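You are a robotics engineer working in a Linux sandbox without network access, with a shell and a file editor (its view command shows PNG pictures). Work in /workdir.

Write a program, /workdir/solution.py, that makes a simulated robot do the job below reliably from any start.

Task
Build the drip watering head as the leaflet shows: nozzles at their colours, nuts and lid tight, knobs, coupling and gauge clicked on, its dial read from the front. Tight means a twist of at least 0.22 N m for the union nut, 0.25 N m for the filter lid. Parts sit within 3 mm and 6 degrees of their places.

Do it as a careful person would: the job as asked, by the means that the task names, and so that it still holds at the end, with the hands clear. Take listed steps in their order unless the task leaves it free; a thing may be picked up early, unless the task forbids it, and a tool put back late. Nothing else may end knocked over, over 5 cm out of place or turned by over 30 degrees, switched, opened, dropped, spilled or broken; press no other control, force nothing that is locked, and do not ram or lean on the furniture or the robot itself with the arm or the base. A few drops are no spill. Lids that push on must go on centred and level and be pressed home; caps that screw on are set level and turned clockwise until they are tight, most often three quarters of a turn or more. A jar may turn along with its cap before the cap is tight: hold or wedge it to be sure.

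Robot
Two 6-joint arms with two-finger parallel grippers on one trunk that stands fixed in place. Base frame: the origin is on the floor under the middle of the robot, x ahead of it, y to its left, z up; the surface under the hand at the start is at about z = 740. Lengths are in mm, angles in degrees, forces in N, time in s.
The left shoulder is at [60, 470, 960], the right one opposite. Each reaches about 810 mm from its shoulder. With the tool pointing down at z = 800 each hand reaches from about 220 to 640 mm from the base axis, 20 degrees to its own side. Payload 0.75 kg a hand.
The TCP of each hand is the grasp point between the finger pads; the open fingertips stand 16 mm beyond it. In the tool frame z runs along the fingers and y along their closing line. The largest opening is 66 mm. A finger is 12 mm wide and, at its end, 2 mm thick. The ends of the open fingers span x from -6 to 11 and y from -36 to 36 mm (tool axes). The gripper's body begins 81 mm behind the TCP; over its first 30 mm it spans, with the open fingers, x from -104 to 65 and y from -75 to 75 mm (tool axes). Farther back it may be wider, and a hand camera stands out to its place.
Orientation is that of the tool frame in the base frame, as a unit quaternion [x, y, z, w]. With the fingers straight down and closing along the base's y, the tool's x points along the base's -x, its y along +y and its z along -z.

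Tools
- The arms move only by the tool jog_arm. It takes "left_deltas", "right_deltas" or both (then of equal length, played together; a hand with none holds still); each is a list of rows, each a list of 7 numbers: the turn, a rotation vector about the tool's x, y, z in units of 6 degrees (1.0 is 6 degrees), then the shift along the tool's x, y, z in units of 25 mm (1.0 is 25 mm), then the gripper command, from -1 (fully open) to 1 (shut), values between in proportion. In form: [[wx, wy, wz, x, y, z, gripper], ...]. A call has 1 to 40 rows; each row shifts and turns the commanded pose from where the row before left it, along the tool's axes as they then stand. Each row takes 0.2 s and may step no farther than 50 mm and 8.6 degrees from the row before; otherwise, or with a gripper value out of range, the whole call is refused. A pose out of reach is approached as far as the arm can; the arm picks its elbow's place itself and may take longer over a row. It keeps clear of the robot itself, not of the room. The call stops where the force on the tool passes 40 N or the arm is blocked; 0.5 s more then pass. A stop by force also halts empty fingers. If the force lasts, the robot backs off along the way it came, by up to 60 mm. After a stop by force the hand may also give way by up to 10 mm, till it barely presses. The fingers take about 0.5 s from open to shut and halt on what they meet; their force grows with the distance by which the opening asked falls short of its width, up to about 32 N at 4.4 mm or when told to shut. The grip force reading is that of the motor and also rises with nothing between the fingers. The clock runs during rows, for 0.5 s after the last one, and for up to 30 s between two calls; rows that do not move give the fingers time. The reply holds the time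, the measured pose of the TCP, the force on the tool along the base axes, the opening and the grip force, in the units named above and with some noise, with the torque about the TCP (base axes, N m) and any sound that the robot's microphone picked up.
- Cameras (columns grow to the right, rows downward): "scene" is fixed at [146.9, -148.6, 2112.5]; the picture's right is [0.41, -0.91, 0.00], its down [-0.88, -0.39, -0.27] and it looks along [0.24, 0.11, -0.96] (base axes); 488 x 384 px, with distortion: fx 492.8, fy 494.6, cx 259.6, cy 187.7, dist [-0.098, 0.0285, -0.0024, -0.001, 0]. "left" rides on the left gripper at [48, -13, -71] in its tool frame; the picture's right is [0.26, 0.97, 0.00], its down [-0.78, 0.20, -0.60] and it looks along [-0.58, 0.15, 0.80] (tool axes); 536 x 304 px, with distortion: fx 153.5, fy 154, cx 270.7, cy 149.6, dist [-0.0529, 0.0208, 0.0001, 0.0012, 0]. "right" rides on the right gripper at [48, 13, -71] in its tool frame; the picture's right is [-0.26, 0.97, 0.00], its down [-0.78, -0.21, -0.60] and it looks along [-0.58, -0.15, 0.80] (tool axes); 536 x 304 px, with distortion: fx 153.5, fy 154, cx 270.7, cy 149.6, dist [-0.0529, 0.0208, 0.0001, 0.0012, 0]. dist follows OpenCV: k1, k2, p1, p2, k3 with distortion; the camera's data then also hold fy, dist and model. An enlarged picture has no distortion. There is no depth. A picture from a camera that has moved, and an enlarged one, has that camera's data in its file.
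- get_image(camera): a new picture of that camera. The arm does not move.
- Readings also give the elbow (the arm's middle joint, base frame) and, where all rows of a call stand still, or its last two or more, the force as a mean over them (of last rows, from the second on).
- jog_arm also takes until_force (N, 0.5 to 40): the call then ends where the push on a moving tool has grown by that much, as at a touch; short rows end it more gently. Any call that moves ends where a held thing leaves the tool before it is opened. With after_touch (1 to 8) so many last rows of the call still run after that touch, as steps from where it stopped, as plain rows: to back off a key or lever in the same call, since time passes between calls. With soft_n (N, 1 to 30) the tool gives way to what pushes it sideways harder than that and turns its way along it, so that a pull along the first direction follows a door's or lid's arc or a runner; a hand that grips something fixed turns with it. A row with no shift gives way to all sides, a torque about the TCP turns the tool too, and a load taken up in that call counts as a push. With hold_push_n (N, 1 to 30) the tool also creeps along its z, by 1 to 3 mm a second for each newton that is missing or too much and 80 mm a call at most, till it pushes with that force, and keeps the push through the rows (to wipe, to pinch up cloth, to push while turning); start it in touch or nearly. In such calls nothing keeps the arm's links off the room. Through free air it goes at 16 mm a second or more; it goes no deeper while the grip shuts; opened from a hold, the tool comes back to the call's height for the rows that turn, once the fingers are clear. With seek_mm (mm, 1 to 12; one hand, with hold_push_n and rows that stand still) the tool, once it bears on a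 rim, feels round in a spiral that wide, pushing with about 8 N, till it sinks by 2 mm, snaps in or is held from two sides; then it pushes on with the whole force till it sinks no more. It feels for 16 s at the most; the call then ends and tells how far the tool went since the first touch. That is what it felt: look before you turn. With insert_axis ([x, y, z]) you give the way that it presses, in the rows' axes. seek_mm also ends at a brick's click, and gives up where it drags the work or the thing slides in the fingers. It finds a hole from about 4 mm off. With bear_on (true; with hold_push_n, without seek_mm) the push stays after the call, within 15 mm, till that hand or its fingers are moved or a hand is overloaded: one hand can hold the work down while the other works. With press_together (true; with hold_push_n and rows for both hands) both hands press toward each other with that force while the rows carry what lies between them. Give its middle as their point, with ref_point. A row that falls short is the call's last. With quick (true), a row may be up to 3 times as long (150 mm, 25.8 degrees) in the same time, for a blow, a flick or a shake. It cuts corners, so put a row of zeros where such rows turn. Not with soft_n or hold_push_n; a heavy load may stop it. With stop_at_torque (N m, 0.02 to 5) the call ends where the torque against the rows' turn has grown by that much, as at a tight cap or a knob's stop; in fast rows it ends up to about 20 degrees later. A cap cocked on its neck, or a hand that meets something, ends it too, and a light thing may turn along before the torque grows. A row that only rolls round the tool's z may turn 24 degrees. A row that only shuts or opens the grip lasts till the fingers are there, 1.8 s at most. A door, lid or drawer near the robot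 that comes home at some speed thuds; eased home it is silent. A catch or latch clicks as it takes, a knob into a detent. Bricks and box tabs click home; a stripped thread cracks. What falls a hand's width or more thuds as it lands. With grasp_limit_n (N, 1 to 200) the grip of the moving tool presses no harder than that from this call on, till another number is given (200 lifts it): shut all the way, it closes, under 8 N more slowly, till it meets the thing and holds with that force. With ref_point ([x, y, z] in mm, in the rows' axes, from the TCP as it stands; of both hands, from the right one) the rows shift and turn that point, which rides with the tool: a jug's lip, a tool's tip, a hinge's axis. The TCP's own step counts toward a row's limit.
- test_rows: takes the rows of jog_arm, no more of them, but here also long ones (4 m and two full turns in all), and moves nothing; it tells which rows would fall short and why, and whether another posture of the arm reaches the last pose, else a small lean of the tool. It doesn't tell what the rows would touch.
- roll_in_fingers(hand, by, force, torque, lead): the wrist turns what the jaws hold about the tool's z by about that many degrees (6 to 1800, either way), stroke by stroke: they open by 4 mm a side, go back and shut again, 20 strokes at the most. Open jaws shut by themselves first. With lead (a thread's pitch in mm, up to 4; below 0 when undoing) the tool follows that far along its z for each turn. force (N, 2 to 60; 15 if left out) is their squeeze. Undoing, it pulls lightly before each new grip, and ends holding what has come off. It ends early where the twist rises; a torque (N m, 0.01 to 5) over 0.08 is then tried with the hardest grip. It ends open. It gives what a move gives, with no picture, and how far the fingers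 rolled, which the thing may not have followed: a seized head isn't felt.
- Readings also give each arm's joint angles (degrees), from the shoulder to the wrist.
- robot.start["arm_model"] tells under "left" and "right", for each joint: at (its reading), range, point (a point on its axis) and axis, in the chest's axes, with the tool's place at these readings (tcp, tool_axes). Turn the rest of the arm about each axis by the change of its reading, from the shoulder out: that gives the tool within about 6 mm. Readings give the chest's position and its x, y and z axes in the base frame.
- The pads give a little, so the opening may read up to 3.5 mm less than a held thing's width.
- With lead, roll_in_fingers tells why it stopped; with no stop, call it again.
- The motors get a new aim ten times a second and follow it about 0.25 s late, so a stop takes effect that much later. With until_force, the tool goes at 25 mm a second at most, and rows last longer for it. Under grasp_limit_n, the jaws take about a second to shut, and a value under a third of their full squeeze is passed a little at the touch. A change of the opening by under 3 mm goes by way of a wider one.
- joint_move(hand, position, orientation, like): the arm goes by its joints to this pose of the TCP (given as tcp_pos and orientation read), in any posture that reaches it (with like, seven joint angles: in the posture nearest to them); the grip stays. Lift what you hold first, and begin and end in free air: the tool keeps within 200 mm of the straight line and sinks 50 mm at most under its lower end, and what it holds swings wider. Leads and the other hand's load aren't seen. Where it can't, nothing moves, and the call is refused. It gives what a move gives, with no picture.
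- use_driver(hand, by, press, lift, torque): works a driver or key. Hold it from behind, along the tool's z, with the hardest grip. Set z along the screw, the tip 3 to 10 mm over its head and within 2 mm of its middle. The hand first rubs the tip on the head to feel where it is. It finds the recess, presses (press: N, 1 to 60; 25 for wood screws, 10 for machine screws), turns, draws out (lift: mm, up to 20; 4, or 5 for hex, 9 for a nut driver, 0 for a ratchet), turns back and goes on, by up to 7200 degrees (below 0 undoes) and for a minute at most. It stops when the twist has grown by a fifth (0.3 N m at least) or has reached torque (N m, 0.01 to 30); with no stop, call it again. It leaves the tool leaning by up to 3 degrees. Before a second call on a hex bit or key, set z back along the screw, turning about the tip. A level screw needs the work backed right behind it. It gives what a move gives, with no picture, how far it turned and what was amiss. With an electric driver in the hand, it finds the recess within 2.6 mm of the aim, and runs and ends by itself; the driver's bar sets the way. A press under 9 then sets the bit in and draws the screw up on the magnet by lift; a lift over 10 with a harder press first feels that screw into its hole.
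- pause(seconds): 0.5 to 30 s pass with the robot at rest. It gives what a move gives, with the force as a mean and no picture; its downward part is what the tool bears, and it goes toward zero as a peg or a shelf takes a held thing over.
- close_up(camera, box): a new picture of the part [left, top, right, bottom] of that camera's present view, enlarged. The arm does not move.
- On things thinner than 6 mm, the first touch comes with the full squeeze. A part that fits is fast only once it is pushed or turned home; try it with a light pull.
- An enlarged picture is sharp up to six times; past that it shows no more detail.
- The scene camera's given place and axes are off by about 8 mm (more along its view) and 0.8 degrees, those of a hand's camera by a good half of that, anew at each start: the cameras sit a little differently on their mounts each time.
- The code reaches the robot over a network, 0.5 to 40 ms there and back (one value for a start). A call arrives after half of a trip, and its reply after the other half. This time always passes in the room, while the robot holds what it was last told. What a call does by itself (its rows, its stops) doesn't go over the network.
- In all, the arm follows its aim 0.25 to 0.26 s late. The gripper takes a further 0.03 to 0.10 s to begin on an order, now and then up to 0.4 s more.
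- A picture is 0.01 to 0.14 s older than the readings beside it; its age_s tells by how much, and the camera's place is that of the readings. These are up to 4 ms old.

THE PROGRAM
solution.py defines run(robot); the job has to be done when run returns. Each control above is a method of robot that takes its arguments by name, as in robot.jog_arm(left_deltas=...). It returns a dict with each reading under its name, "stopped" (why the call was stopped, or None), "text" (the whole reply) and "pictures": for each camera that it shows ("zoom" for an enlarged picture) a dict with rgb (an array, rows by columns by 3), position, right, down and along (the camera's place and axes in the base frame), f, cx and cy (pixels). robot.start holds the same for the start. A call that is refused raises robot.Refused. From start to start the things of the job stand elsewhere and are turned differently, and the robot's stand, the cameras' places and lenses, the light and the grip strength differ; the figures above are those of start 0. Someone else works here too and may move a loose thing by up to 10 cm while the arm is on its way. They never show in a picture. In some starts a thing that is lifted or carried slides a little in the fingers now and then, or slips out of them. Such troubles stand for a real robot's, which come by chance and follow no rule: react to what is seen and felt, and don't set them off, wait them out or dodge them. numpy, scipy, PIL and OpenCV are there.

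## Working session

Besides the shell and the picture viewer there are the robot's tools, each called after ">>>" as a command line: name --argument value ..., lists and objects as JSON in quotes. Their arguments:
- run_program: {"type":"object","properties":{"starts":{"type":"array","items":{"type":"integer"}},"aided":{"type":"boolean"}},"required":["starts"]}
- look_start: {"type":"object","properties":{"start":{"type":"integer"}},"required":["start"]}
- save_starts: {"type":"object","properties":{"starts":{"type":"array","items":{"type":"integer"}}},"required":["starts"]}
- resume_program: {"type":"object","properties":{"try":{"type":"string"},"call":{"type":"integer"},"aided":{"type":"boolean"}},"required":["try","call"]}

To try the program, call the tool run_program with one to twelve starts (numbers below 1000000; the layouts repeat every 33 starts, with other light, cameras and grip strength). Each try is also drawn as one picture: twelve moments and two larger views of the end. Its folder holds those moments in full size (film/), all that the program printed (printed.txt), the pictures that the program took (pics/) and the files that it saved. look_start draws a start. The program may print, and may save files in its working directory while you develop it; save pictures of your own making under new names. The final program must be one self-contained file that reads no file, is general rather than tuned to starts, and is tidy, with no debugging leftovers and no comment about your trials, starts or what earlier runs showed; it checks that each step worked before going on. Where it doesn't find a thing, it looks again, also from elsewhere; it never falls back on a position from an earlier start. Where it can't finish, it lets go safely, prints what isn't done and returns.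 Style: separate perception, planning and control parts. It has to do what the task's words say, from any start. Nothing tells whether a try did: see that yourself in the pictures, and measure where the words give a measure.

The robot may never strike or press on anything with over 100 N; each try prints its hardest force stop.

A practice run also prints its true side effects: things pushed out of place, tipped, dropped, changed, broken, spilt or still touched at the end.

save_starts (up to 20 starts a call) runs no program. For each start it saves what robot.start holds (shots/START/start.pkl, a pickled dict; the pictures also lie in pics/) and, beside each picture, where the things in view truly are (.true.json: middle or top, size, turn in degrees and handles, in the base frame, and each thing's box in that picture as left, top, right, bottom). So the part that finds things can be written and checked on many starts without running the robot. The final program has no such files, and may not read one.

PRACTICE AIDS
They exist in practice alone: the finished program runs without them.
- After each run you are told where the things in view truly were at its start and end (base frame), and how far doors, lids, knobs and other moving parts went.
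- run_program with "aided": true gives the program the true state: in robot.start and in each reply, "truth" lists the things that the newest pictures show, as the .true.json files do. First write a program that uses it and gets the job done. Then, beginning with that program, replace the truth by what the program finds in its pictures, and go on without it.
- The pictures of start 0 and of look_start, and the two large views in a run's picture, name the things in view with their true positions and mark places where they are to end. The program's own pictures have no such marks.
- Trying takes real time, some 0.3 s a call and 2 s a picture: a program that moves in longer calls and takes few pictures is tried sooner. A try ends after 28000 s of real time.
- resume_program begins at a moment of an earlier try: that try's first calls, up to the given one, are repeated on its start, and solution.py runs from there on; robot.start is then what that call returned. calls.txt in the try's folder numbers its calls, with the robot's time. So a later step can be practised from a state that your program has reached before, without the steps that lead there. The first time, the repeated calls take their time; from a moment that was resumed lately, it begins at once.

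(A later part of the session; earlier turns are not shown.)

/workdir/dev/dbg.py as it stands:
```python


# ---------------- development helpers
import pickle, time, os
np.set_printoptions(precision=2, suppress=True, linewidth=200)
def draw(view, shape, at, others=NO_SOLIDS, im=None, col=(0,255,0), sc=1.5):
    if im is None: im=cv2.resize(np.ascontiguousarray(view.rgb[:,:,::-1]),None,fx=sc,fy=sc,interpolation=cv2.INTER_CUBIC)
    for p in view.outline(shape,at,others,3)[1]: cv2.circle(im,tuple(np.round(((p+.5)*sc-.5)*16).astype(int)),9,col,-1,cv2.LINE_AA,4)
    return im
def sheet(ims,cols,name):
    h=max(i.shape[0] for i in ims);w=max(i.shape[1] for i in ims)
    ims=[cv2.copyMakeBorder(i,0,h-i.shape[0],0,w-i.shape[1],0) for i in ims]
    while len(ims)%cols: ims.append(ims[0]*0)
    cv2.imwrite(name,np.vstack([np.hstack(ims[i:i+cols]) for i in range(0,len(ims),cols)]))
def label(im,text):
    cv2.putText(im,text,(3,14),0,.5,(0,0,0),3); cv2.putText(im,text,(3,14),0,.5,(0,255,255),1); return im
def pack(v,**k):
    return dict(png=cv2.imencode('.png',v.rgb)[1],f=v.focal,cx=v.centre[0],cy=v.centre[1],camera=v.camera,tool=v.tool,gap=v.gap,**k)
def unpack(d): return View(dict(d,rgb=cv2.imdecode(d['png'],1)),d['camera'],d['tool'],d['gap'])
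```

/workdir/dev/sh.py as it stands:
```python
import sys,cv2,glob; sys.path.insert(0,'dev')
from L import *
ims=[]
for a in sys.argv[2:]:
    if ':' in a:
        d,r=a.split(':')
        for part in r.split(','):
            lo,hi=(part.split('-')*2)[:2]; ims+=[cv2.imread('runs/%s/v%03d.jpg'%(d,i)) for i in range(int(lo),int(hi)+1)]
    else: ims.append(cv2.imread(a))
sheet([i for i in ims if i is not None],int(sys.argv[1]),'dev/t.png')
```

```bash
cd /workdir; cat src/80_skills* src/90_job*
```

```text
# ======================================================================================
# Control: what the hands do
# ======================================================================================

class Hands:
    """Takes parts, puts them on and fastens them."""

    FINE = (0.3, 0.3, 1.5, 1, 1, 2)
    FEWEST_DEGREES = 700        # a thread that jams sooner is cocked, and is turned back
    PECKS = [(0, 0), (0, 0), (0.9, 0), (-0.9, 0), (0, 0.9), (0, -0.9), (1.2, 1.2), (-1.2, -1.2), (1.2, -1.2), (-1.2, 1.2)]

    def __init__(self, body, bench, lookout, planner):
        self.body, self.bench, self.lookout, self.planner = body, bench, lookout, planner

    def travel(self, arm, goal):
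        self.body.travel({arm: goal}, Room(self.bench))

    # --- Taking and putting down ------------------------------------------------------

    def approach(self, part, transfer):
        """Brings the open hand over a part; tells whether the part is as the transfer expects it."""
        arm, before, dial = self.body.arms[transfer.hand], part.pose, part.dial
        tool = part.pose @ transfer.twist @ inverse(transfer.hold)
        arm.grip = 1 - (66 if part.kind is GASKET else opening(part.kind)) / 33
        self.travel(arm, shifted(tool, UP * (part.hull[:, 2].max() + 40 - carry(tool, FINGERTIP)[2])))
        if not self.lookout.see_part(arm, part, 24):
            self.bench.loose.remove(part)
            self.bench.last_seen[part.kind] = part.centre
            self.lookout.take_parts(arm.look(around(part.centre, 110, 0, 0)))
            self.lookout.search(part.centre, 2)
            return False
        change, tool = twist_between(before, part.pose), part.pose @ transfer.twist @ inverse(transfer.hold)
        same = length(change[:3]) < 8 and length(change[3:]) < 6 and abs(wrap(part.dial - dial)) < 5
        return same and reach_cost(arm.chain, tool) < np.inf and arm.chain.span(tool) < arm.chain.REACH - 9

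    def push_gasket(self, arm, part, grasp, side):
        """Pushes the gasket against the boss of its holder, which leaves room for a finger on one side."""
        def centred():
            return shifted(grasp(), -side * (GASKET_WALL + 0.8) * part.pose[:3, 1] - 0.8 * UP)

        arm.move(shifted(centred(), 10 * UP), pace=15)
        self.lookout.see_part(arm, part, 4)
        arm.settle(shifted(centred(), 7 * UP), slack=(0.6, 0.6, 2, 1, 1, 2), tries=4)
        arm.sink(centred())
        out = side * part.pose[:3, 1]
        arm.creep(shifted(centred(), 9.5 * out))
        arm.move(shifted(centred(), 5 * out), shifted(centred(), 5 * out + 10 * UP), pace=6)
        part.pose = shifted(part.pose, 2 * out)

    def pick(self, part, transfer):
        arm, kind = self.body.arms[transfer.hand], part.kind
        part.pose, part.dial = part.pose @ transfer.twist, part.dial - heading(transfer.twist[:, 0])

        def grasp():
            return part.pose @ inverse(transfer.hold)

        side = np.sign(inverse(transfer.hold)[1, 3])
        if kind is GASKET and angle_between(part.pose[:3, 2], UP) < 6 and part.pose[2, 3] > BOARD + 0.5:
            self.push_gasket(arm, part, grasp, side)
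        arm.grip = 1 - opening(kind) / 33
        clear = max(part.hull[:, 2].max() - carry(grasp(), FINGERTIP)[2], 0)
        arm.move(shifted(grasp(), UP * (clear + 8)), pace=15)
        if not self.lookout.see_part(arm, part, 10 if kind is GASKET else 6):
            raise Trouble(f"the {kind.name} is not seen any more")
        arm.settle(shifted(grasp(), UP * (clear + 5)), slack=self.FINE if kind in RINGS else (0.7, 0.7, 2, 1, 1, 2), tries=5)
        arm.sink(grasp())
        hold = inverse(arm.tool) @ part.pose
        arm.open_to(0, grasp_limit_n=kind.squeeze)
        self.body.call("pause", seconds=0.5)
        if not kind.grip_width - 4.5 < arm.gap < kind.grip_width + 2.5 or arm.gap < 2:
            raise Trouble(f"the fingers closed to {arm.gap:.0f} mm on the {kind.name}")
        hold[1, 3] = np.sign(hold[1, 3]) * GASKET_WALL if kind is GASKET else 0
        self.bench.loose.remove(part)
        arm.load, arm.load_gap = Part(kind, hold, dial=part.dial), arm.gap
        arm.move(shifted(arm.tool, 22 * UP), pace=6)
        self.lookout.see_held(arm, sure=False)

    def let_go(self, arm, push=0.0):
        """Opens the fingers a little and lifts them clear of the part."""
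        part, arm.load = arm.held, None
        self.body.play({arm: arm.ease(push)})
        arm.open_to(min(66, arm.load_gap + (6.5 if part.kind is GASKET else 9)))
        clear = part.hull[:, 2].max() - carry(arm.tool, FINGERTIP)[2]
        arm.move(shifted(arm.tool, UP * (clear + 22)), pace=10)

    def put_down(self, arm, target):
        """Sets the part that is in the hand on the table."""
        def tool():
            return target @ inverse(arm.load.pose)

        self.travel(arm, shifted(tool(), 25 * UP))
        self.lookout.see_held(arm)
        arm.move(shifted(tool(), 8 * UP), pace=10)
        arm.settle(shifted(tool(), 7 * UP), arm.load.pose[:3, 3], slack=(3, 3, 2, 0.8, 0.8, 3), tries=3)
        for depth in (-4, -2, 0, 2, 4, 6, 8):
            arm.creep(shifted(tool(), -depth * UP))
            if arm.held.pose[2, 3] > target[2, 3] - depth + 2:
                break
        self.bench.loose.append(arm.held)
        self.let_go(arm)

    # --- Putting on -------------------------------------------------------------------

    def lower(self, arm, seat, base):
        """Takes the held part down an upright line through `base`; tells whether it got to its rest."""
        def height():
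            return arm.held.pose[2, 3] - base[2, 3]

        def tool(z):
            return shifted(base, UP * z) @ inverse(arm.load.pose)

        if seat.kind in RINGS:
            tips = carry(inverse(arm.load.pose), finger_skin(arm.gap))[:, 2].min()
            rest = max(seat.rest, seat.rim + 0.7 - tips)
            arm.sink(tool(rest + 0.7), arm.load.pose[:3, 3])
            arm.settle(tool(rest), arm.load.pose[:3, 3], slack=(0.25, 0.25, 1, 1.5, 1.5, 3), tries=6)
            return height() < rest + 3
        push, clicks, self.body.latched = 0, seat.fastening == "click", False
        with contextlib.suppress(Stopped):
            for _ in range(40):
                was = height()
                step = 1 if push else 2.5 if clicks else np.clip((was - seat.rest) / 2, 2.5, 9)
                arm.creep(tool(max(was - step, seat.rest - 3)), push, arm.load.pose[:3, 3])
                gained = was - height()
                push += 3 if gained < 0.8 else -min(push, 3) if gained > 2.5 else 0
                hardest = 3 if not clicks else 9 if height() > seat.rim - 3 else 24
                if self.body.latched or push > hardest or arm.force > 33 or height() < seat.rest - 4:
                    break
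        return self.body.latched or height() < (seat.rim - 5 if clicks else min((seat.rim + seat.rest) / 2, seat.rest + 4))

    def insert(self, arm, seat, target):
        """Puts the part that is in the hand on its seat."""
        plate = self.bench.plate.pose
        yaw = heading((inverse(plate) @ target)[:, 0])

        def place(z, offset=(0, 0)):
            return plate @ pose((*offset, 0)) @ seat.at(z, -arm.load.dial if seat.kind is GAUGE else yaw)

        def tool(z, offset=(0, 0)):
            return place(z, offset) @ inverse(arm.load.pose)

        def look(radius, fresh=False):
            self.lookout.see_held(arm)
            return self.lookout.see_plate(arm, arm.look(around(self.bench.place(seat, min(seat.rim, 80)), radius, 25, 5)), fresh)

        self.travel(arm, tool(seat.rim + 25))
        plate = look(65, fresh=True)
        for offset in self.PECKS[:2 if seat.kind in RINGS else None]:
            arm.move(tool(seat.rim + 5), pace=10)
            plate = look(42)
            arm.settle(tool(seat.rim + 3.5, offset), arm.load.pose[:3, 3], slack=self.FINE, tries=7)
            if self.lower(arm, seat, place(0, offset)):
                seat.height = seat.rest if seat.fastening == "screw" else seat.home
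                self.let_go(arm, push=3 * (seat.fastening == "click"))
                seat.fast = seat.fastening == "click" and self.body.latched
                return
            self.body.play({arm: arm.ease()})
        raise Trouble(f"the {seat.kind.name} does not go on")

    def press(self, seat):
        """Presses a part from above till it clicks, or a ring gently till it lies flat; gives the arm that did it."""
        hand, tool = self.planner.pressing(seat)
        arm = self.body.arms[hand]
        arm.grip = 1 - 52 / 33
        self.travel(arm, shifted(self.bench.plate.pose @ tool, 45 * UP))
        tool = self.lookout.see_plate(arm, arm.look(around(self.bench.place(seat, 55), 65, 25, 5)), fresh=True) @ tool
        arm.grip = 1 - PRESSED[seat.kind][0] / 33
        arm.move(shifted(tool, 23 * UP), pace=10)
        arm.settle(shifted(tool, 20 * UP), slack=(0.4, 0.4, 2, 2, 2, 3), tries=5)
        arm.sink(shifted(tool, 4 * UP))
        self.body.latched = False
        with contextlib.suppress(Stopped):
            for push in range(0, 4 if seat.kind in RINGS else 34, 3):
                arm.creep(shifted(tool, -UP), push)
                if self.body.latched or arm.force > 35:
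                    break
        self.body.play({arm: arm.ease()})
        arm.move(shifted(arm.tool, 40 * UP), pace=10)
        arm.open_to(52)
        seat.fast = self.body.latched
        return arm

    # --- Screwing ---------------------------------------------------------------------

    def screw(self, seat):
        """Turns a nut or a lid clockwise, stroke by stroke, till it is tight; gives the arm that did it."""
        arm, gap = self.body.arms[self.planner.screwing(self.bench.place(seat))], min(66, seat.kind.grip_width + 12)
        tips, plate = seat.home + (9 if seat.kind is LID else -1.5), self.bench.plate.pose

        def tool(z):
            place = carry(plate, (seat.x, seat.y, z + FINGERTIP[2]))
            return pose(place, tool_turn(heading(place - arm.chain.shoulder) + 150))

        def turn(stroke):
            arm.open_to(0, grasp_limit_n=200)
            if abs(arm.gap - seat.kind.grip_width) > 3.5:
                raise Trouble(f"the fingers closed to {arm.gap:.0f} mm on the {seat.kind.name}")
            begin = arm.rolled
            try:
                outcome = stroke()
            finally:
                seat.turned += arm.rolled - begin
            self.body.play({arm: arm.ease()})
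            arm.open_to(gap)
            return outcome

        arm.grip = 1 - gap / 33
        self.travel(arm, tool(seat.rest + 50))
        plate = self.lookout.see_plate(arm, arm.look(around(self.bench.place(seat, 55), 65, 25, 5)), fresh=True)
        arm.move(tool(seat.rest + seat.kind.height + 5), pace=15)
        plate = self.lookout.see_plate(arm, arm.look(around(self.bench.place(seat, 55), 50, 25, 5)))
        arm.settle(tool(seat.rest + seat.kind.height + 3), (0, 0, 16), slack=(0.5, 0.5, 2, 0.7, 0.7, 3), tries=5)
        arm.sink(tool(tips))
        for _ in range(6):
            arm.settle(tool(tips), (0, 0, 16), slack=(0.4, 0.4, 1.5, 0.7, 0.7, 5), tries=4)
            tight = turn(lambda: self.stroke(arm))
            if tight:
                break
            arm.roll(-150 - arm.rolled, 22)
        seat.fast = tight and seat.turned > self.FEWEST_DEGREES
        if seat.fast:
            seat.height = seat.home
        elif tight:
            for _ in range(int(seat.turned / 300) + 2):
                arm.roll(150 - arm.rolled, 22)
                turn(lambda: arm.roll(-300, 10))
            seat.turned = 0.0
        arm.move(shifted(arm.tool, UP * (seat.height + seat.kind.height + 22 - tips)), pace=10)
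        return arm

    @staticmethod
    def stroke(arm):
        """One stroke of the wrist; tells whether it ended in a firm twist, which shows in how far the wrist lags."""
        slack = arm.roll_lag
        while arm.rolled < 145:
            if arm.roll(150 - arm.rolled, 10, stop_at_torque=0.18) and arm.roll_lag - slack < 1.3:
                return False
            lags = [0, 0]
            while len(lags) < 11 and lags[-1] < 3.3 and (len(lags) < 5 or lags[-1] > 1.3) and arm.rolled < 168:
                arm.roll(2, 2)
                lags.append(arm.roll_lag)
            if max(lags[-3:]) > 1.75:
                return True
        return False

    # --- Shifting the plate -----------------------------------------------------------

    def drag(self, shift):
        """Both hands take a post of the plate each and slide it over the table."""
        grips = {self.body.arms[hand]: grip for hand, grip in self.planner.pulling_grips(shift).items()}
        tools, planned = {}, self.bench.plate.pose
        for arm, (_, gap) in grips.items():
            arm.grip = 1 - gap / 33
        self.body.travel({arm: shifted(tool, 70 * UP) for arm, (tool, _) in grips.items()}, Room(self.bench))
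        for arm, (tool, _) in grips.items():
            view = arm.look(around(carry(tool, FINGERTIP), 70, 10, 30))
            tools[arm] = self.lookout.see_plate(arm, view, fresh=not tools) @ inverse(planned) @ tool
            if length((tools[arm] - tool)[:3, 3]) > 20:
                raise Trouble("the plate has moved")
        self.body.move({arm: arm.straight([shifted(tool, 42 * UP)]) for arm, tool in tools.items()}, pace=15)
        for arm, tool in tools.items():
            arm.settle(shifted(tool, 40 * UP), slack=(0.8, 0.8, 3, 2, 2, 3), tries=3)
            arm.sink(tool)
            arm.grip = 1.0
        self.body.play({arm: arm.still(5) for arm in tools}, grasp_limit_n=200)
        try:
            self.pull(list(tools), shift)
        finally:
            for arm in tools:
                arm.lead = np.zeros(6)
            self.body.play({arm: arm.ease() for arm in tools})
            for arm, (_, gap) in grips.items():
                arm.grip = 1 - gap / 33
            self.body.play({arm: arm.still(3) for arm in tools})
            self.body.move({arm: [drawn_in(arm.chain, shifted(arm.tool, z * UP)) for z in (15, 35, 75)] for arm in tools}, pace=12)

    def pull(self, arms, shift):
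        """The arms learn from step to step by how much they must lead; a slight lift eases the plate."""
        starts, plate = {arm: arm.tool for arm in arms}, self.bench.plate
        count = int(length(shift) / 18) + 1
        for arm in arms:
            arm.lead += arm.give_for(3 * UP, FINGERTIP)
        for share in np.r_[np.arange(1, count + 1) / count, 1]:
            if min(arm.gap for arm in arms) < 20:
                break
            self.body.move({arm: [arm.posture(shifted(starts[arm], share * shift))] for arm in arms}, pace=8, rest=False)
            x, y, _ = np.mean([(arm.tool - starts[arm])[:3, 3] for arm in arms], axis=0)
            self.bench.plate = Mark(plate.x + x, plate.y + y, TABLE, plate.yaw)


# ======================================================================================
# The job
# ======================================================================================

class Job:
    def __init__(self, robot):
        self.body, self.bench = Body(robot), Bench(seats=leaflet_steps(list(NOZZLES)))
        self.planner = Planner(self.bench, self.body.calibration.arms)
        self.lookout = Lookout(self.body, self.bench)
        self.hands = Hands(self.body, self.bench, self.lookout, self.planner)

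    def get_ready(self):
        self.body.park(Room(self.bench))
        self.lookout.calibrate()
        self.bench.seats = leaflet_steps(self.lookout.label_colours())
        self.lookout.search(self.bench.plate.pose[:3, 3] - (0, 200, 0), 30)
        self.bench.outline_boards()

    def find(self, kind):
        """A loose part of a kind: of those that are well seen, the nearest one to the robot."""
        if not any(part.kind is kind and part.score > WELL_SEEN for part in self.bench.loose):
            self.lookout.search(self.bench.last_seen.get(kind, self.bench.plate.pose[:3, 3]), 30, kind)
        parts = [part for part in self.bench.loose if part.kind is kind]
        if not parts:
            raise Trouble(f"no {kind.name} is to be found")
        return min(parts, key=lambda part: length(part.centre[:2]) + 1000 * (part.score < WELL_SEEN))

    def bring(self, seat):
        """Takes a part to its seat, by way of the table where one grip does not do; gives the arm that put it on."""
        for _ in range(8):
            part = self.find(seat.kind)
            transfer, last = self.planner.next_move(part, seat)
            if self.hands.approach(part, transfer):
                arm = self.body.arms[transfer.hand]
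                self.hands.pick(part, transfer)
                if last:
                    self.hands.insert(arm, seat, transfer.target)
                    return arm
                self.hands.put_down(arm, transfer.target)
        raise Trouble(f"the {seat.kind.name} cannot be brought to its place")

    def clear_away(self, part, keep_out):
        transfer = self.planner.to_table(part, keep_out=keep_out)
        if transfer.cost == np.inf:
            raise Trouble(f"the {part.kind.name} cannot be taken out of the plate's way")
        if self.hands.approach(part, transfer):
            self.hands.pick(part, transfer)
            self.hands.put_down(self.body.arms[transfer.hand], transfer.target)

    def place_plate(self):
        """Slides the plate to where the hands reach all that is left to do."""
        for _ in range(10):
            shift = self.planner.plate_goal()
            if shift is None:
                return
            way = self.planner.swept(shift)
            blocking = [part for part in self.bench.loose
                        if cv2.pointPolygonTest(way, tuple(part.centre[:2]), True) > -part.kind.radius - 15]
            if blocking:
                self.clear_away(blocking[0], way)
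            else:
                self.hands.drag(self.planner.next_stroke(shift))
                self.body.park(Room(self.bench))
                self.lookout.locate_plate()
                for arm in self.body.arms.values():
                    self.lookout.sight_plate(arm, [(270, 15, 0)])

    def check(self, seat, arm=None):
        if not self.lookout.see_seated(seat, arm):
            raise Trouble(f"the {seat.kind.name} is not seen in its place")

    def fill(self, seat):
        """Does what is still to be done at a seat."""
        self.empty_hands()
        self.place_plate()
        self.check(seat, self.bring(seat) if seat.height is None else None)
        for _ in range(2):
            if not seat.fast:
                self.check(seat, self.hands.screw(seat) if seat.fastening == "screw" else self.hands.press(seat))
        if not seat.fast and seat.kind not in RINGS:        # a ring is also pressed flat by the part that follows it
            raise Trouble(f"the {seat.kind.name} is not fast")
        seat.done = True

    def empty_hands(self):
        for arm in self.body.arms.values():
            if arm.load:
                self.hands.put_down(arm, self.planner.to_rest(arm.hand, arm.load, arm.held.centre))

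    def note_loss(self, arm):
        """A part has left the fingers; if that was over its seat, it may be in place."""
        lost, arm.load = arm.held, None
        self.bench.last_seen[lost.kind] = lost.centre
        seat = self.bench.open_seats[0]
        if seat.kind is lost.kind and length((self.bench.place(seat) - lost.centre)[:2]) < 15:
            seat.height = seat.rest if seat.fastening == "screw" else seat.home

    def withdraw(self):
        """Takes the hands up and out of the work; a hand keeps the part that it carries."""
        for arm in self.body.arms.values():
            if arm.load and not arm.holding:
                self.note_loss(arm)
        for arm in self.body.arms.values():
            self.body.play({arm: arm.ease()})
            if not arm.load:
                arm.open_to(min(66, arm.gap + 12))
            if arm.tool[2, 3] < TABLE + 140:
                self.body.move({arm: [drawn_in(arm.chain, shifted(arm.tool, z * UP)) for z in (15, 35, 60)]}, pace=10)

    def recover(self):
        self.withdraw()
        self.lookout.locate_plate()
        self.empty_hands()
        for seat in self.bench.open_seats[:1]:
            for below in self.bench.beneath(seat):
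                self.check(below)

    @staticmethod
    def succeeds(step, *arguments):
        try:
            step(*arguments)
        except Trouble as trouble:
            print("Trouble:", trouble)
            return False
        return True

    def attempt(self, tries, step, *arguments):
        for _ in range(tries):
            if self.succeeds(step, *arguments):
                return True
            self.succeeds(self.recover)
        return False

    def build(self):
        failures = Counter()
        while self.bench.open_seats and failures[self.bench.open_seats[0]] < 10 and sum(failures.values()) < 40:
            seat = self.bench.open_seats[0]
            failures[seat] += not self.attempt(1, self.fill, seat)

    def finish(self):
        self.empty_hands()
        self.body.park(Room(self.bench))

    def run(self):
        if self.attempt(3, self.get_ready):
            self.build()
        self.attempt(3, self.finish)
        for seat in self.bench.open_seats:
            print("Not done:", seat.kind.name)


def run(robot):
    Job(robot).run()
```

```bash
cd /workdir; cat dev/trace.py; cat build.sh; ls runs/032_start151 | head -30
```

```text
# ---------------- tracing for development runs
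import functools, traceback, sys
LOG=open('log.txt','w'); VIEWS=[]; ST=dict(t=0,calls=0,job=None,t0=time.time())
def say(*a): print('%6.1f'%ST['t'],*a,file=LOG,flush=True)
def keep(v,tag,*things,**k):
    im=np.ascontiguousarray(v.rgb[:,:,::-1])
    for shape,at,others in things: draw(v,shape,at,others,im,sc=1)
    VIEWS.append(dict(pack(v,tag=tag,things=[t[1:] for t in things],**k),png=cv2.imencode('.jpg',v.rgb,[1,97])[1])); cv2.imwrite('v%03d.jpg'%len(VIEWS),label(im,'%d %s'%(len(VIEWS),tag))); return 'v%d'%len(VIEWS)
def wrapm(cls,name,before=None,after=None):
    static=isinstance(cls.__dict__[name],staticmethod); f=getattr(cls,name)
    def g(*a,**k):
        if before: before(*a,**k)
        r=f(*a,**k)
        if after: after(r,*a,**k)
        return r
    setattr(cls,name,staticmethod(g) if static else g)
def wrapf(name,after):
    f=globals()[name]
    def g(*a,**k):
        r=f(*a,**k); after(r,*a,**k); return r
    globals()[name]=g
def _called(r,s,name,**k):
    ST['t']=r['time_s']; ST['calls']+=1; ST['last']=r; h=[l for l in r['text'].split('\n') if l.startswith('heard')]
    if h or r['stopped']: say('   !',name,r['stopped'] or '',h)
wrapm(Body,'call',after=_called)
wrapm(Arm,'picture',before=lambda *a:ST.update(calls=ST['calls']+1))
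def tilt(X): return angle_between(X[:3,2],UP)
wrapf('fit_resting',lambda f,v,p,reach,o:say('  part',p.kind.name,'%.2f'%f.score,'at',f.pose[:3,3].round(1),'tilt %.0f'%tilt(f.pose),'d',(f.pose-p.pose)[:3,3].round(1),keep(v,'%s %.2f'%(p.kind.name,f.score),(p.kind.shape,f.pose,o),kind=p.kind.name,start=p.pose)))
wrapf('fit_held',lambda f,v,l,sure:say('  held %.2f'%f.score,f.points,'change',twist_between(l.pose,inverse(v.tool)@f.pose).round(1),'gap',v.gap,keep(v,'held %.2f'%f.score,(l.kind.shape,f.pose,NO_SOLIDS),kind=l.kind.name,start=l.pose)))
wrapf('read_dial',lambda r,v,at:say('  dial %.0f q %.2f'%r))
wrapf('find_mount',lambda r,*a:say('mount %.2f'%r[1],r[0][:3,3]))
wrapf('find_plate',lambda f,v,o:say('find_plate %.2f'%f.score,f.points,f.pose[:3,3].round(),keep(v,'find %.2f'%f.score,(PLATE,f.pose,o))))
wrapf('find_parts',lambda r,v,k,i:say('find_parts',['%s %.2f %s%s'%(p.kind.name.split()[-1],p.score,p.centre.round().astype(int),'' if p.upright else 'L') for p in r],keep(v,'parts',*[(p.kind.shape,p.pose,NO_SOLIDS) for p in r])))
wrapf('fit_plate',lambda f,v,g,reach,o:ST.update(pf=(f,v,g,o)))
wrapm(Lookout,'take_plate',before=lambda s,arm,v,f,fresh:say('  plate %.2f'%f.score,f.points,'d',twist_between(s.bench.plate.pose,f.pose).round(1),'fresh'*bool(fresh),keep(v,'plate %.2f'%f.score,(PLATE,f.pose,s.obstacles(arm)))))
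def desc(t): return '%s pitch %d cost %.1f to %s'%(t.hand,round(np.degrees(np.arctan2(inverse(t.hold)[0,2],-inverse(t.hold)[2,2]))),t.cost,t.target[:3,3].round())
wrapm(Hands,'approach',before=lambda s,p,t:say(' approach',p.kind.name,p.centre.round(),desc(t)))
wrapm(Hands,'put_down',before=lambda s,*a:say(' put_down'))
wrapm(Hands,'insert',before=lambda s,arm,seat,t:say(' insert',seat.x))
wrapm(Hands,'screw',before=lambda s,seat:say(' screw'),after=lambda r,s,seat:say(' turned %.0f'%seat.turned,seat.fast))
wrapm(Hands,'press',before=lambda s,seat:(say(' PRESS',seat.high_side),ST.update(press=(s.bench,seat),steps=[])),after=lambda r,s,seat:(say(' pressed',seat.fast,' '.join(ST['steps'])),ST.update(press=None)))
wrapm(Hands,'drag',before=lambda s,sh:say(' drag',sh,s.bench.plate),after=lambda r,s,sh:say(' dragged',s.bench.plate))
wrapm(Body,'move',after=lambda r,s,p,*a,**k:len(p)==2 and k.get('rest') is False and say('   pull',[(x.tool[:3,3].round(),x.gap,ST['last'][x.hand+'_wrist_force']) for x in p]))
def _low(s,arm,seat,base): ST.update(base=base,steps=[])
def _lowered(r,s,arm,seat,base): say('  lower',r,' '.join(ST['steps']),*(['end',(inverse(base)@arm.held.pose)[:3,3].round(1),'tilt %.1f'%tilt(arm.held.pose)] if seat.kind in RINGS else [])); ST['base']=None
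wrapm(Hands,'lower',_low,_lowered)
def _creep(r,s,goal,push=0,point=None):
    if ST.get('press'): b,seat=ST['press']; d=carry(inverse(b.plate.pose)@s.tool,FINGERTIP)-(seat.x,seat.y,0); ST['steps'].append('%.1f(%.1f,%.1f)F%d/%d'%(d[2],d[0],d[1],push,s.force))
    if ST.get('base') is not None and s.load: d=(inverse(ST['base'])@s.held.pose)[:3,3]; ST['steps'].append('%.1f(%.1f,%.1f)%s'%(d[2],d[0],d[1],'F%d/%d'%(push,s.force) if push else ''))
wrapm(Arm,'creep',after=_creep)
wrapm(Arm,'sink',after=lambda r,s,goal,point=FINGERTIP:say('  sunk',twist_between(goal@pose(point),s.tool@pose(point)).round(1)))
wrapm(Arm,'settle',after=lambda r,*a,**k:length(r[:2])>.7 and say('  settle',r.round(1)))
wrapm(Arm,'roll',after=lambda r,s,by,step,**k:by>0 and say('   roll %.0f → %.0f lag %.2f gap %.1f'%(by,s.rolled,s.roll_lag,s.gap)))
wrapm(Arm,'open_to',after=lambda r,s,gap,**k:gap==0 and say('  closed',s.gap,r[s.hand+'_grasp_force']))
def _seated(r,v,seat,P,f):
    at=P@seat.at(seat.height); o=np.vstack([PLATE.solids(P)])
    say('  SEATED',*map(bool,r),'%.2f'%f.score,f.points,twist_between(at,f.pose)[:5].round(1),np.round([share_of(v,'red',carry(P@seat.at(seat.rim),circle(q,0,24))) for q in (6.5,12.3)],2) if seat.kind is SEAL else '',keep(v,'seated %.2f'%f.score,(seat.kind.shape,f.pose,o),kind=seat.kind.name,plate=P,seat=(seat.x,seat.y),start=at))
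wrapf('judge_seat',_seated)
def truth(job,names=None):
    r=job.body.robot.get_image(camera='scene'); ST['calls']+=1
    return [(t['name'],t['centre'],t['yaw'],t['tilt']) for t in r.get('truth',[]) if names is None or t['name'] in names]
def _fill(job,seat):
    say('=====',seat.kind.name,seat.x,'call',ST['calls'],'real %.0f'%(time.time()-ST['t0']))
    robot=job.body.robot; job.body.robot=None
    try: open('state%d.pkl'%ST['calls'],'wb').write(freeze(job))
    finally: job.body.robot=robot
import io
NAMED={id(v):('kind',i) for i,v in enumerate(KINDS)}; 
def freeze(job):
    class P(pickle.Pickler):
        def persistent_id(s,o): return NAMED.get(id(o)) or (('class',o.__name__) if isinstance(o,type) and globals().get(o.__name__) is o and o.__module__==Job.__module__ else None)
    f=io.BytesIO(); P(f,2).dump(job); return f.getvalue()
def thaw(path):
    class U(pickle.Unpickler):
        def persistent_load(s,k): return KINDS[k[1]] if k[0]=='kind' else globals()[k[1]]
    return U(open(path,'rb')).load()
wrapm(Job,'fill',before=_fill)
wrapm(Job,'get_ready',after=lambda r,j:say('READY',j.bench.plate,j.lookout.label_colours(),len(j.bench.loose),['%s %.2f %s'%(p.kind.name.split()[-1],p.score,p.centre.round().astype(int)) for p in j.bench.loose],j.bench.boards))
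def _rec(job):
    say('RECOVER','call',ST['calls'],' '.join(ST['steps']) if ST.get('base') is not None else ''); ST['base']=ST['press']=None
    for arm in job.body.arms.values():
        if arm.tool[2,3]<900: say('  ',arm.hand,arm.tool[:3,3].round(),arm.gap,keep(arm.look(around(carry(arm.tool,FINGERTIP),60,30,10)),'trouble'))
wrapm(Job,'recover',before=_rec)
_print=print
def print(*a,**k):
    if 'file' not in k:
        say('PRINT',*a)
        if a and a[0]=='Trouble:' and 'plate' in str(a[1]) and 'pf' in ST: f,v,g,o=ST['pf']; say(keep(v,'lastplate %.2f'%f.score,(PLATE,f.pose,o),start=g))
    _print(*a,**k)
_run=run; RESUME=None
def run(robot):
    try:
        if RESUME:
            job=thaw(RESUME); job.body.robot=robot; job.build(); job.attempt(3,job.finish)
        else: _run(robot)
    except BaseException: say(traceback.format_exc()); raise
    finally: say('END calls',ST['calls'],'real %.0f'%(time.time()-ST['t0'])); pickle.dump(VIEWS,open('views.pkl','wb'))
#!/bin/bash
# ./build.sh -> clean solution; ./build.sh dev [files] -> traced one
cd /workdir; cat src/*.py dev/dbg.py > dev/L.py
if [ "$1" = dev ]; then shift; cat src/*.py dev/dbg.py dev/trace.py "$@" > solution.py; else cat src/*.py > solution.py; fi
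python3 -m py_compile solution.py && wc -l solution.py; python3 -m pyflakes solution.py 2>/dev/null | head
calls.txt
film
film.png
log.txt
pics
printed.txt
solution.py
state1056.pkl
state1180.pkl
state1301.pkl
state1422.pkl
state144.pkl
state1551.pkl
state1677.pkl
state180.pkl
state259.pkl
state278.pkl
state335.pkl
state365.pkl
state406.pkl
state469.pkl
state531.pkl
state671.pkl
state79.pkl
state800.pkl
state933.pkl
v001.jpg
v002.jpg
v003.jpg
v004.jpg
```

```bash
cd /workdir; grep "lower\|=====\|PRINT\|closed\|   ! \|SEATED\|PRESS\|pressed\|RECOVER\|turned" runs/032_start151/log.txt | cut -c1-220 | head -120
```

```text
 144.7 ===== filter screen 0 call 79 real 150
 221.0   closed 26.7 19.6
 242.6   lower True 72.4(-3.2,-0.5) 61.9(-1.3,-0.4) 51.9(-2.1,-0.3) 47.9(-1.9,-0.1) 44.4(-0.2,0.1) 42.5(-1.0,0.2) 42.4(-0.5,0.1) 42.3(-0.3,0.2)F3/16
 247.1   SEATED True True 0.88 84 [-0.3 -0.6  0.6 -0.  -0.1]  v50
 247.1 ===== filter gasket 0 call 144 real 266
 273.4   closed 2.9 11.3
 289.8   lower True 77.3(-1.3,0.3) end [-0.5  0.2 76.7] tilt 0.6
 294.6   SEATED True True 0.87 81 [-1.  -0.2  0.4 -1.   2.7]  v60
 294.6 ===== filter lid 0 call 180 real 320
 308.6   closed 54.6 33.6
 331.3   lower True 76.2(0.0,-0.6) 76.1(1.4,-0.2) 74.3(-0.0,-0.1)F3/9 73.2(0.3,-0.1)F3/14 73.3(0.3,-0.1)F3/17
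 335.8   SEATED True True 0.95 111 [-1.2 -0.7 -0.3  0.2  0.2]  v69
 362.3   closed 54.9 32.9
 380.6   closed 54.8 32.8
 395.4   closed 54.8 33.3
 412.8   closed 54.6 33.1
 420.4    ! jog_arm stopped in row 28 (left hand): the torque grew by the amount asked; the commanded pose is now the measured one []
 426.1  turned 1149 True
 426.1   SEATED True True 0.90 102 [-0.5 -0.2 -0.8 -0.4  0.2]  v73
 426.1 ===== hose coupling -78 call 259 real 484
 445.9   closed 28.9 32.8
 447.0 PRINT Trouble: the fingers closed to 29 mm on the hose coupling
 447.0 RECOVER call 270 
 458.5 ===== hose coupling -78 call 278 real 524
 475.4   closed 23.6 32.8
 498.2   lower False 65.0(0.1,-1.4) 65.5(0.9,-2.9) 64.1(-0.5,-2.2)F3/2 64.3(-0.4,-2.3)F3/6 64.1(-0.8,-2.3)F6/14 64.0(-0.5,-2.4)F9/15
 522.8    ! jog_arm  ['heard: snap']
 522.8   lower True 66.8(0.4,-1.5) 62.9(0.7,0.1) 62.1(1.7,0.5) 58.4(1.0,0.7) 58.2(1.0,0.7) 58.1(0.9,0.7)F3/11 54.5(-0.8,0.8)F6/15 52.2(-0.5,0.6)F3/15 52.0(-0.4,0.8)F3/14 51.0(-0.4,0.8)F6/10 50.6(-0.2,0.9)F6/18 50.2(-0.1,
 527.4   SEATED True True 0.83 117 [-1.5 -0.3  1.9 -0.   0.1]  v88
 527.4 ===== pressure gauge 78 call 335 real 629
 543.9   closed 42.3 33.2
 564.0    ! jog_arm  ['heard: snap']
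 564.0   lower True 57.4(-3.1,-0.2) 54.9(-1.2,-0.3) 51.0(-1.8,-0.1) 47.6(-1.1,0.3) 45.9(-1.3,0.3)
 568.9   SEATED True True 0.93 174 [-0.3 -1.2  0.7 -0.3  1.4]  v98
 568.9 ===== valve knob -78.0 call 365 real 686
 590.7   closed 26.6 33.0
 619.5    ! jog_arm  ['heard: snap']
 619.5   lower True 59.5(0.9,-0.7) 58.4(0.6,-1.5) 56.9(0.2,-1.5) 55.7(0.6,-0.7) 54.8(0.5,-0.8) 53.7(0.6,-0.7) 52.2(0.8,-0.6) 51.2(0.6,-0.7) 51.1(0.8,-0.7) 50.7(0.3,-0.4)F3/7 48.9(0.0,-0.7)F6/6 48.4(0.0,-0.7)F6/7 47.6(0.4
 624.8   SEATED True True 0.98 60 [ 0.2 -1.2 -1.4 -0.7  0.1]  v107
 624.8 ===== valve knob 0.0 call 406 real 771
 640.3   closed 27.0 32.5
 683.4   lower True 63.1(0.8,-0.2) 61.2(-2.6,0.3)F3/11 58.4(-4.3,2.0)F3/8 58.3(-2.4,-0.4) 58.3(-2.4,-0.3)F3/15 58.3(-2.4,-0.1)F6/13 56.3(-4.7,0.5)F9/15 53.4(-7.5,0.5)F9/14 52.4(-7.7,0.5)F6/15 51.1(-8.1,-0.2)F6/16 51.0(-7
 687.4   SEATED False True 0.00 77 [-1.2 -2.2 -0.6 -8.9  1.7]  v116
 692.2   SEATED False True 0.00 38 [-0.4  2.1 -8.2  3.3 -1.6]  v118
 695.0   SEATED False True 0.00 66 [-2.8  1.9 -9.9  2.   1.6]  v120
 699.1   SEATED False True 0.00 57 [-0.1  2.6 -8.5 -3.7  2.1]  v122
 699.1 PRINT Trouble: the valve knob is not seen in its place
 699.1 RECOVER call 461 
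 710.9 ===== valve knob 0.0 call 469 real 914
 730.6   closed 25.6 33.4
 763.8   lower True 62.9(0.1,-0.6) 58.3(-0.7,-0.8) 56.2(-0.2,-0.4) 54.3(1.1,-0.4) 53.4(1.1,-0.7) 53.0(1.3,-0.6) 52.9(1.3,-0.6)F3/4 52.8(0.6,-0.9)F6/3 52.8(0.7,-0.8)F9/9 52.8(0.6,-0.7)F12/14 52.6(0.2,-0.6)F15/15 52.5(0.1,
 767.8   SEATED True True 0.88 72 [-1.5  0.1  1.2  0.8  1.7]  v133
 767.8  PRESS None
 787.8    ! jog_arm  ['heard: snap']
 792.5  pressed True 73.0(0.6,-0.6)F0/4 69.8(-0.1,-0.8)F0/9 68.7(0.6,-0.3)F0/9
 792.5   SEATED True True 0.92 66 [-0.8 -1.   0.1 -1.3  1. ]  v136
 792.5 ===== valve knob 78.0 call 531 real 1011
1048.3 PRINT Trouble: no valve knob is to be found
1048.3 RECOVER call 664 
1060.2 ===== valve knob 78.0 call 671 real 1253
1287.6 PRINT Trouble: no valve knob is to be found
1287.6 RECOVER call 793 
1299.4 ===== valve knob 78.0 call 800 real 1476
1536.2 PRINT Trouble: no valve knob is to be found
1536.2 RECOVER call 926 
1546.8 ===== valve knob 78.0 call 933 real 1739
1757.4 PRINT Trouble: no valve knob is to be found
1757.4 RECOVER call 1049 
1767.7 ===== valve knob 78.0 call 1056 real 1960
1980.7 PRINT Trouble: no valve knob is to be found
1980.7 RECOVER call 1173 
1990.9 ===== valve knob 78.0 call 1180 real 2164
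2201.8 PRINT Trouble: no valve knob is to be found
2201.8 RECOVER call 1294 
2211.9 ===== valve knob 78.0 call 1301 real 2363
2422.6 PRINT Trouble: no valve knob is to be found
2422.6 RECOVER call 1415 
2433.2 ===== valve knob 78.0 call 1422 real 2559
2665.9 PRINT Trouble: no valve knob is to be found
2665.9 RECOVER call 1544 
2676.6 ===== valve knob 78.0 call 1551 real 2784
2913.0 PRINT Trouble: no valve knob is to be found
2913.0 RECOVER call 1670 
2923.3 ===== valve knob 78.0 call 1677 real 3008
3152.8 PRINT Trouble: no valve knob is to be found
3152.8 RECOVER call 1799 
3167.1 PRINT Not done: valve knob
3167.1 PRINT Not done: rubber seal
3167.1 PRINT Not done: rubber seal
3167.1 PRINT Not done: rubber seal
3167.1 PRINT Not done: red nozzle
3167.1 PRINT Not done: blue nozzle
3167.1 PRINT Not done: yellow nozzle
3167.1 PRINT Not done: union nut
3167.1 PRINT Not done: union nut
3167.1 PRINT Not done: union nut
```

```bash
cd /workdir; sed -n '/===== valve knob 0.0 call 406/,/===== valve knob 0.0 call 469/p' runs/032_start151/log.txt | cut -c1-420; python3 dev/sh.py 3 032_start151:110-118
```

```text
 624.8 ===== valve knob 0.0 call 406 real 771
 624.8  approach valve knob [661. 228. 756.] left pitch 25 cost 3.7 to [323. -13. 791.]
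 630.2   part valve knob 0.91 at [661.  227.1 747.3] tilt 0 d [-0.2 -1.3  0.6] v108
 632.3   part valve knob 0.96 at [661.1 227.4 747.6] tilt 0 d [0.  0.3 0.3] v109
 639.3   sunk [-0.8  1.8 -0.1 -0.1  0.1  0.3]
 640.3   closed 27.0 32.5
 643.5   held 0.98 132 change [-0.8  0.2 -1.  -0.2 -0.6  0.1] gap 27.0 v110
 643.5  insert 0.0
 650.0   held 0.93 133 change [ 0.  -0.  -0.1 -0.   0.   0. ] gap 27.0 v111
 650.0   plate 0.80 557 d [-0.1  0.5  1.2 -0.2 -0.   0.1] fresh v112
 652.4   held 0.92 133 change [ 0.   0.  -0.1 -0.1 -0.1  0. ] gap 27.0 v113
 652.4   plate 0.77 496 d [-0.1 -0.5  0.4 -0.2  0.  -0.2]  v114
 683.4   lower True 63.1(0.8,-0.2) 61.2(-2.6,0.3)F3/11 58.4(-4.3,2.0)F3/8 58.3(-2.4,-0.4) 58.3(-2.4,-0.3)F3/15 58.3(-2.4,-0.1)F6/13 56.3(-4.7,0.5)F9/15 53.4(-7.5,0.5)F9/14 52.4(-7.7,0.5)F6/15 51.1(-8.1,-0.2)F6/16 51.0(-7.9,-0.4)F6/17 50.9(-7.9,-0.3)F9/18 50.7(-8.3,-0.1)F12/21 50.5(-8.6,0.4)F15/23 48.0(-9.7,0.3)F18/27 44.9(-10.4,0.4)F18/23 44.5(-10.8,0.0)F15/23 44.2(-12.4,0.0)F18/26 35.1(-24.6,3.4)F21/26
 687.4   plate 0.76 537 d [-0.1 -0.3  0.5 -0.1  0.1 -0.2]  v115
 687.4   SEATED False True 0.00 77 [-1.2 -2.2 -0.6 -8.9  1.7]  v116
 692.2   plate 0.82 530 d [-0.2  0.2 -0.1  0.   0.2  0. ]  v117
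 692.2   SEATED False True 0.00 38 [-0.4  2.1 -8.2  3.3 -1.6]  v118
 695.0   plate 0.82 483 d [-0.1  0.2  0.   0.2 -0.2  0.1]  v119
 695.0   SEATED False True 0.00 66 [-2.8  1.9 -9.9  2.   1.6]  v120
 699.1   plate 0.80 670 d [ 0.2  0.   0.1  0.2 -0.2  0.1]  v121
 699.1   SEATED False True 0.00 57 [-0.1  2.6 -8.5 -3.7  2.1]  v122
 699.1 PRINT Trouble: the valve knob is not seen in its place
 699.1 RECOVER call 461 
 699.1    left [325. -15. 890.] 36.1 v123
 710.9 find_plate 0.85 511 [324. -14. 740.] v124
 710.9 ===== valve knob 0.0 call 469 real 914
```

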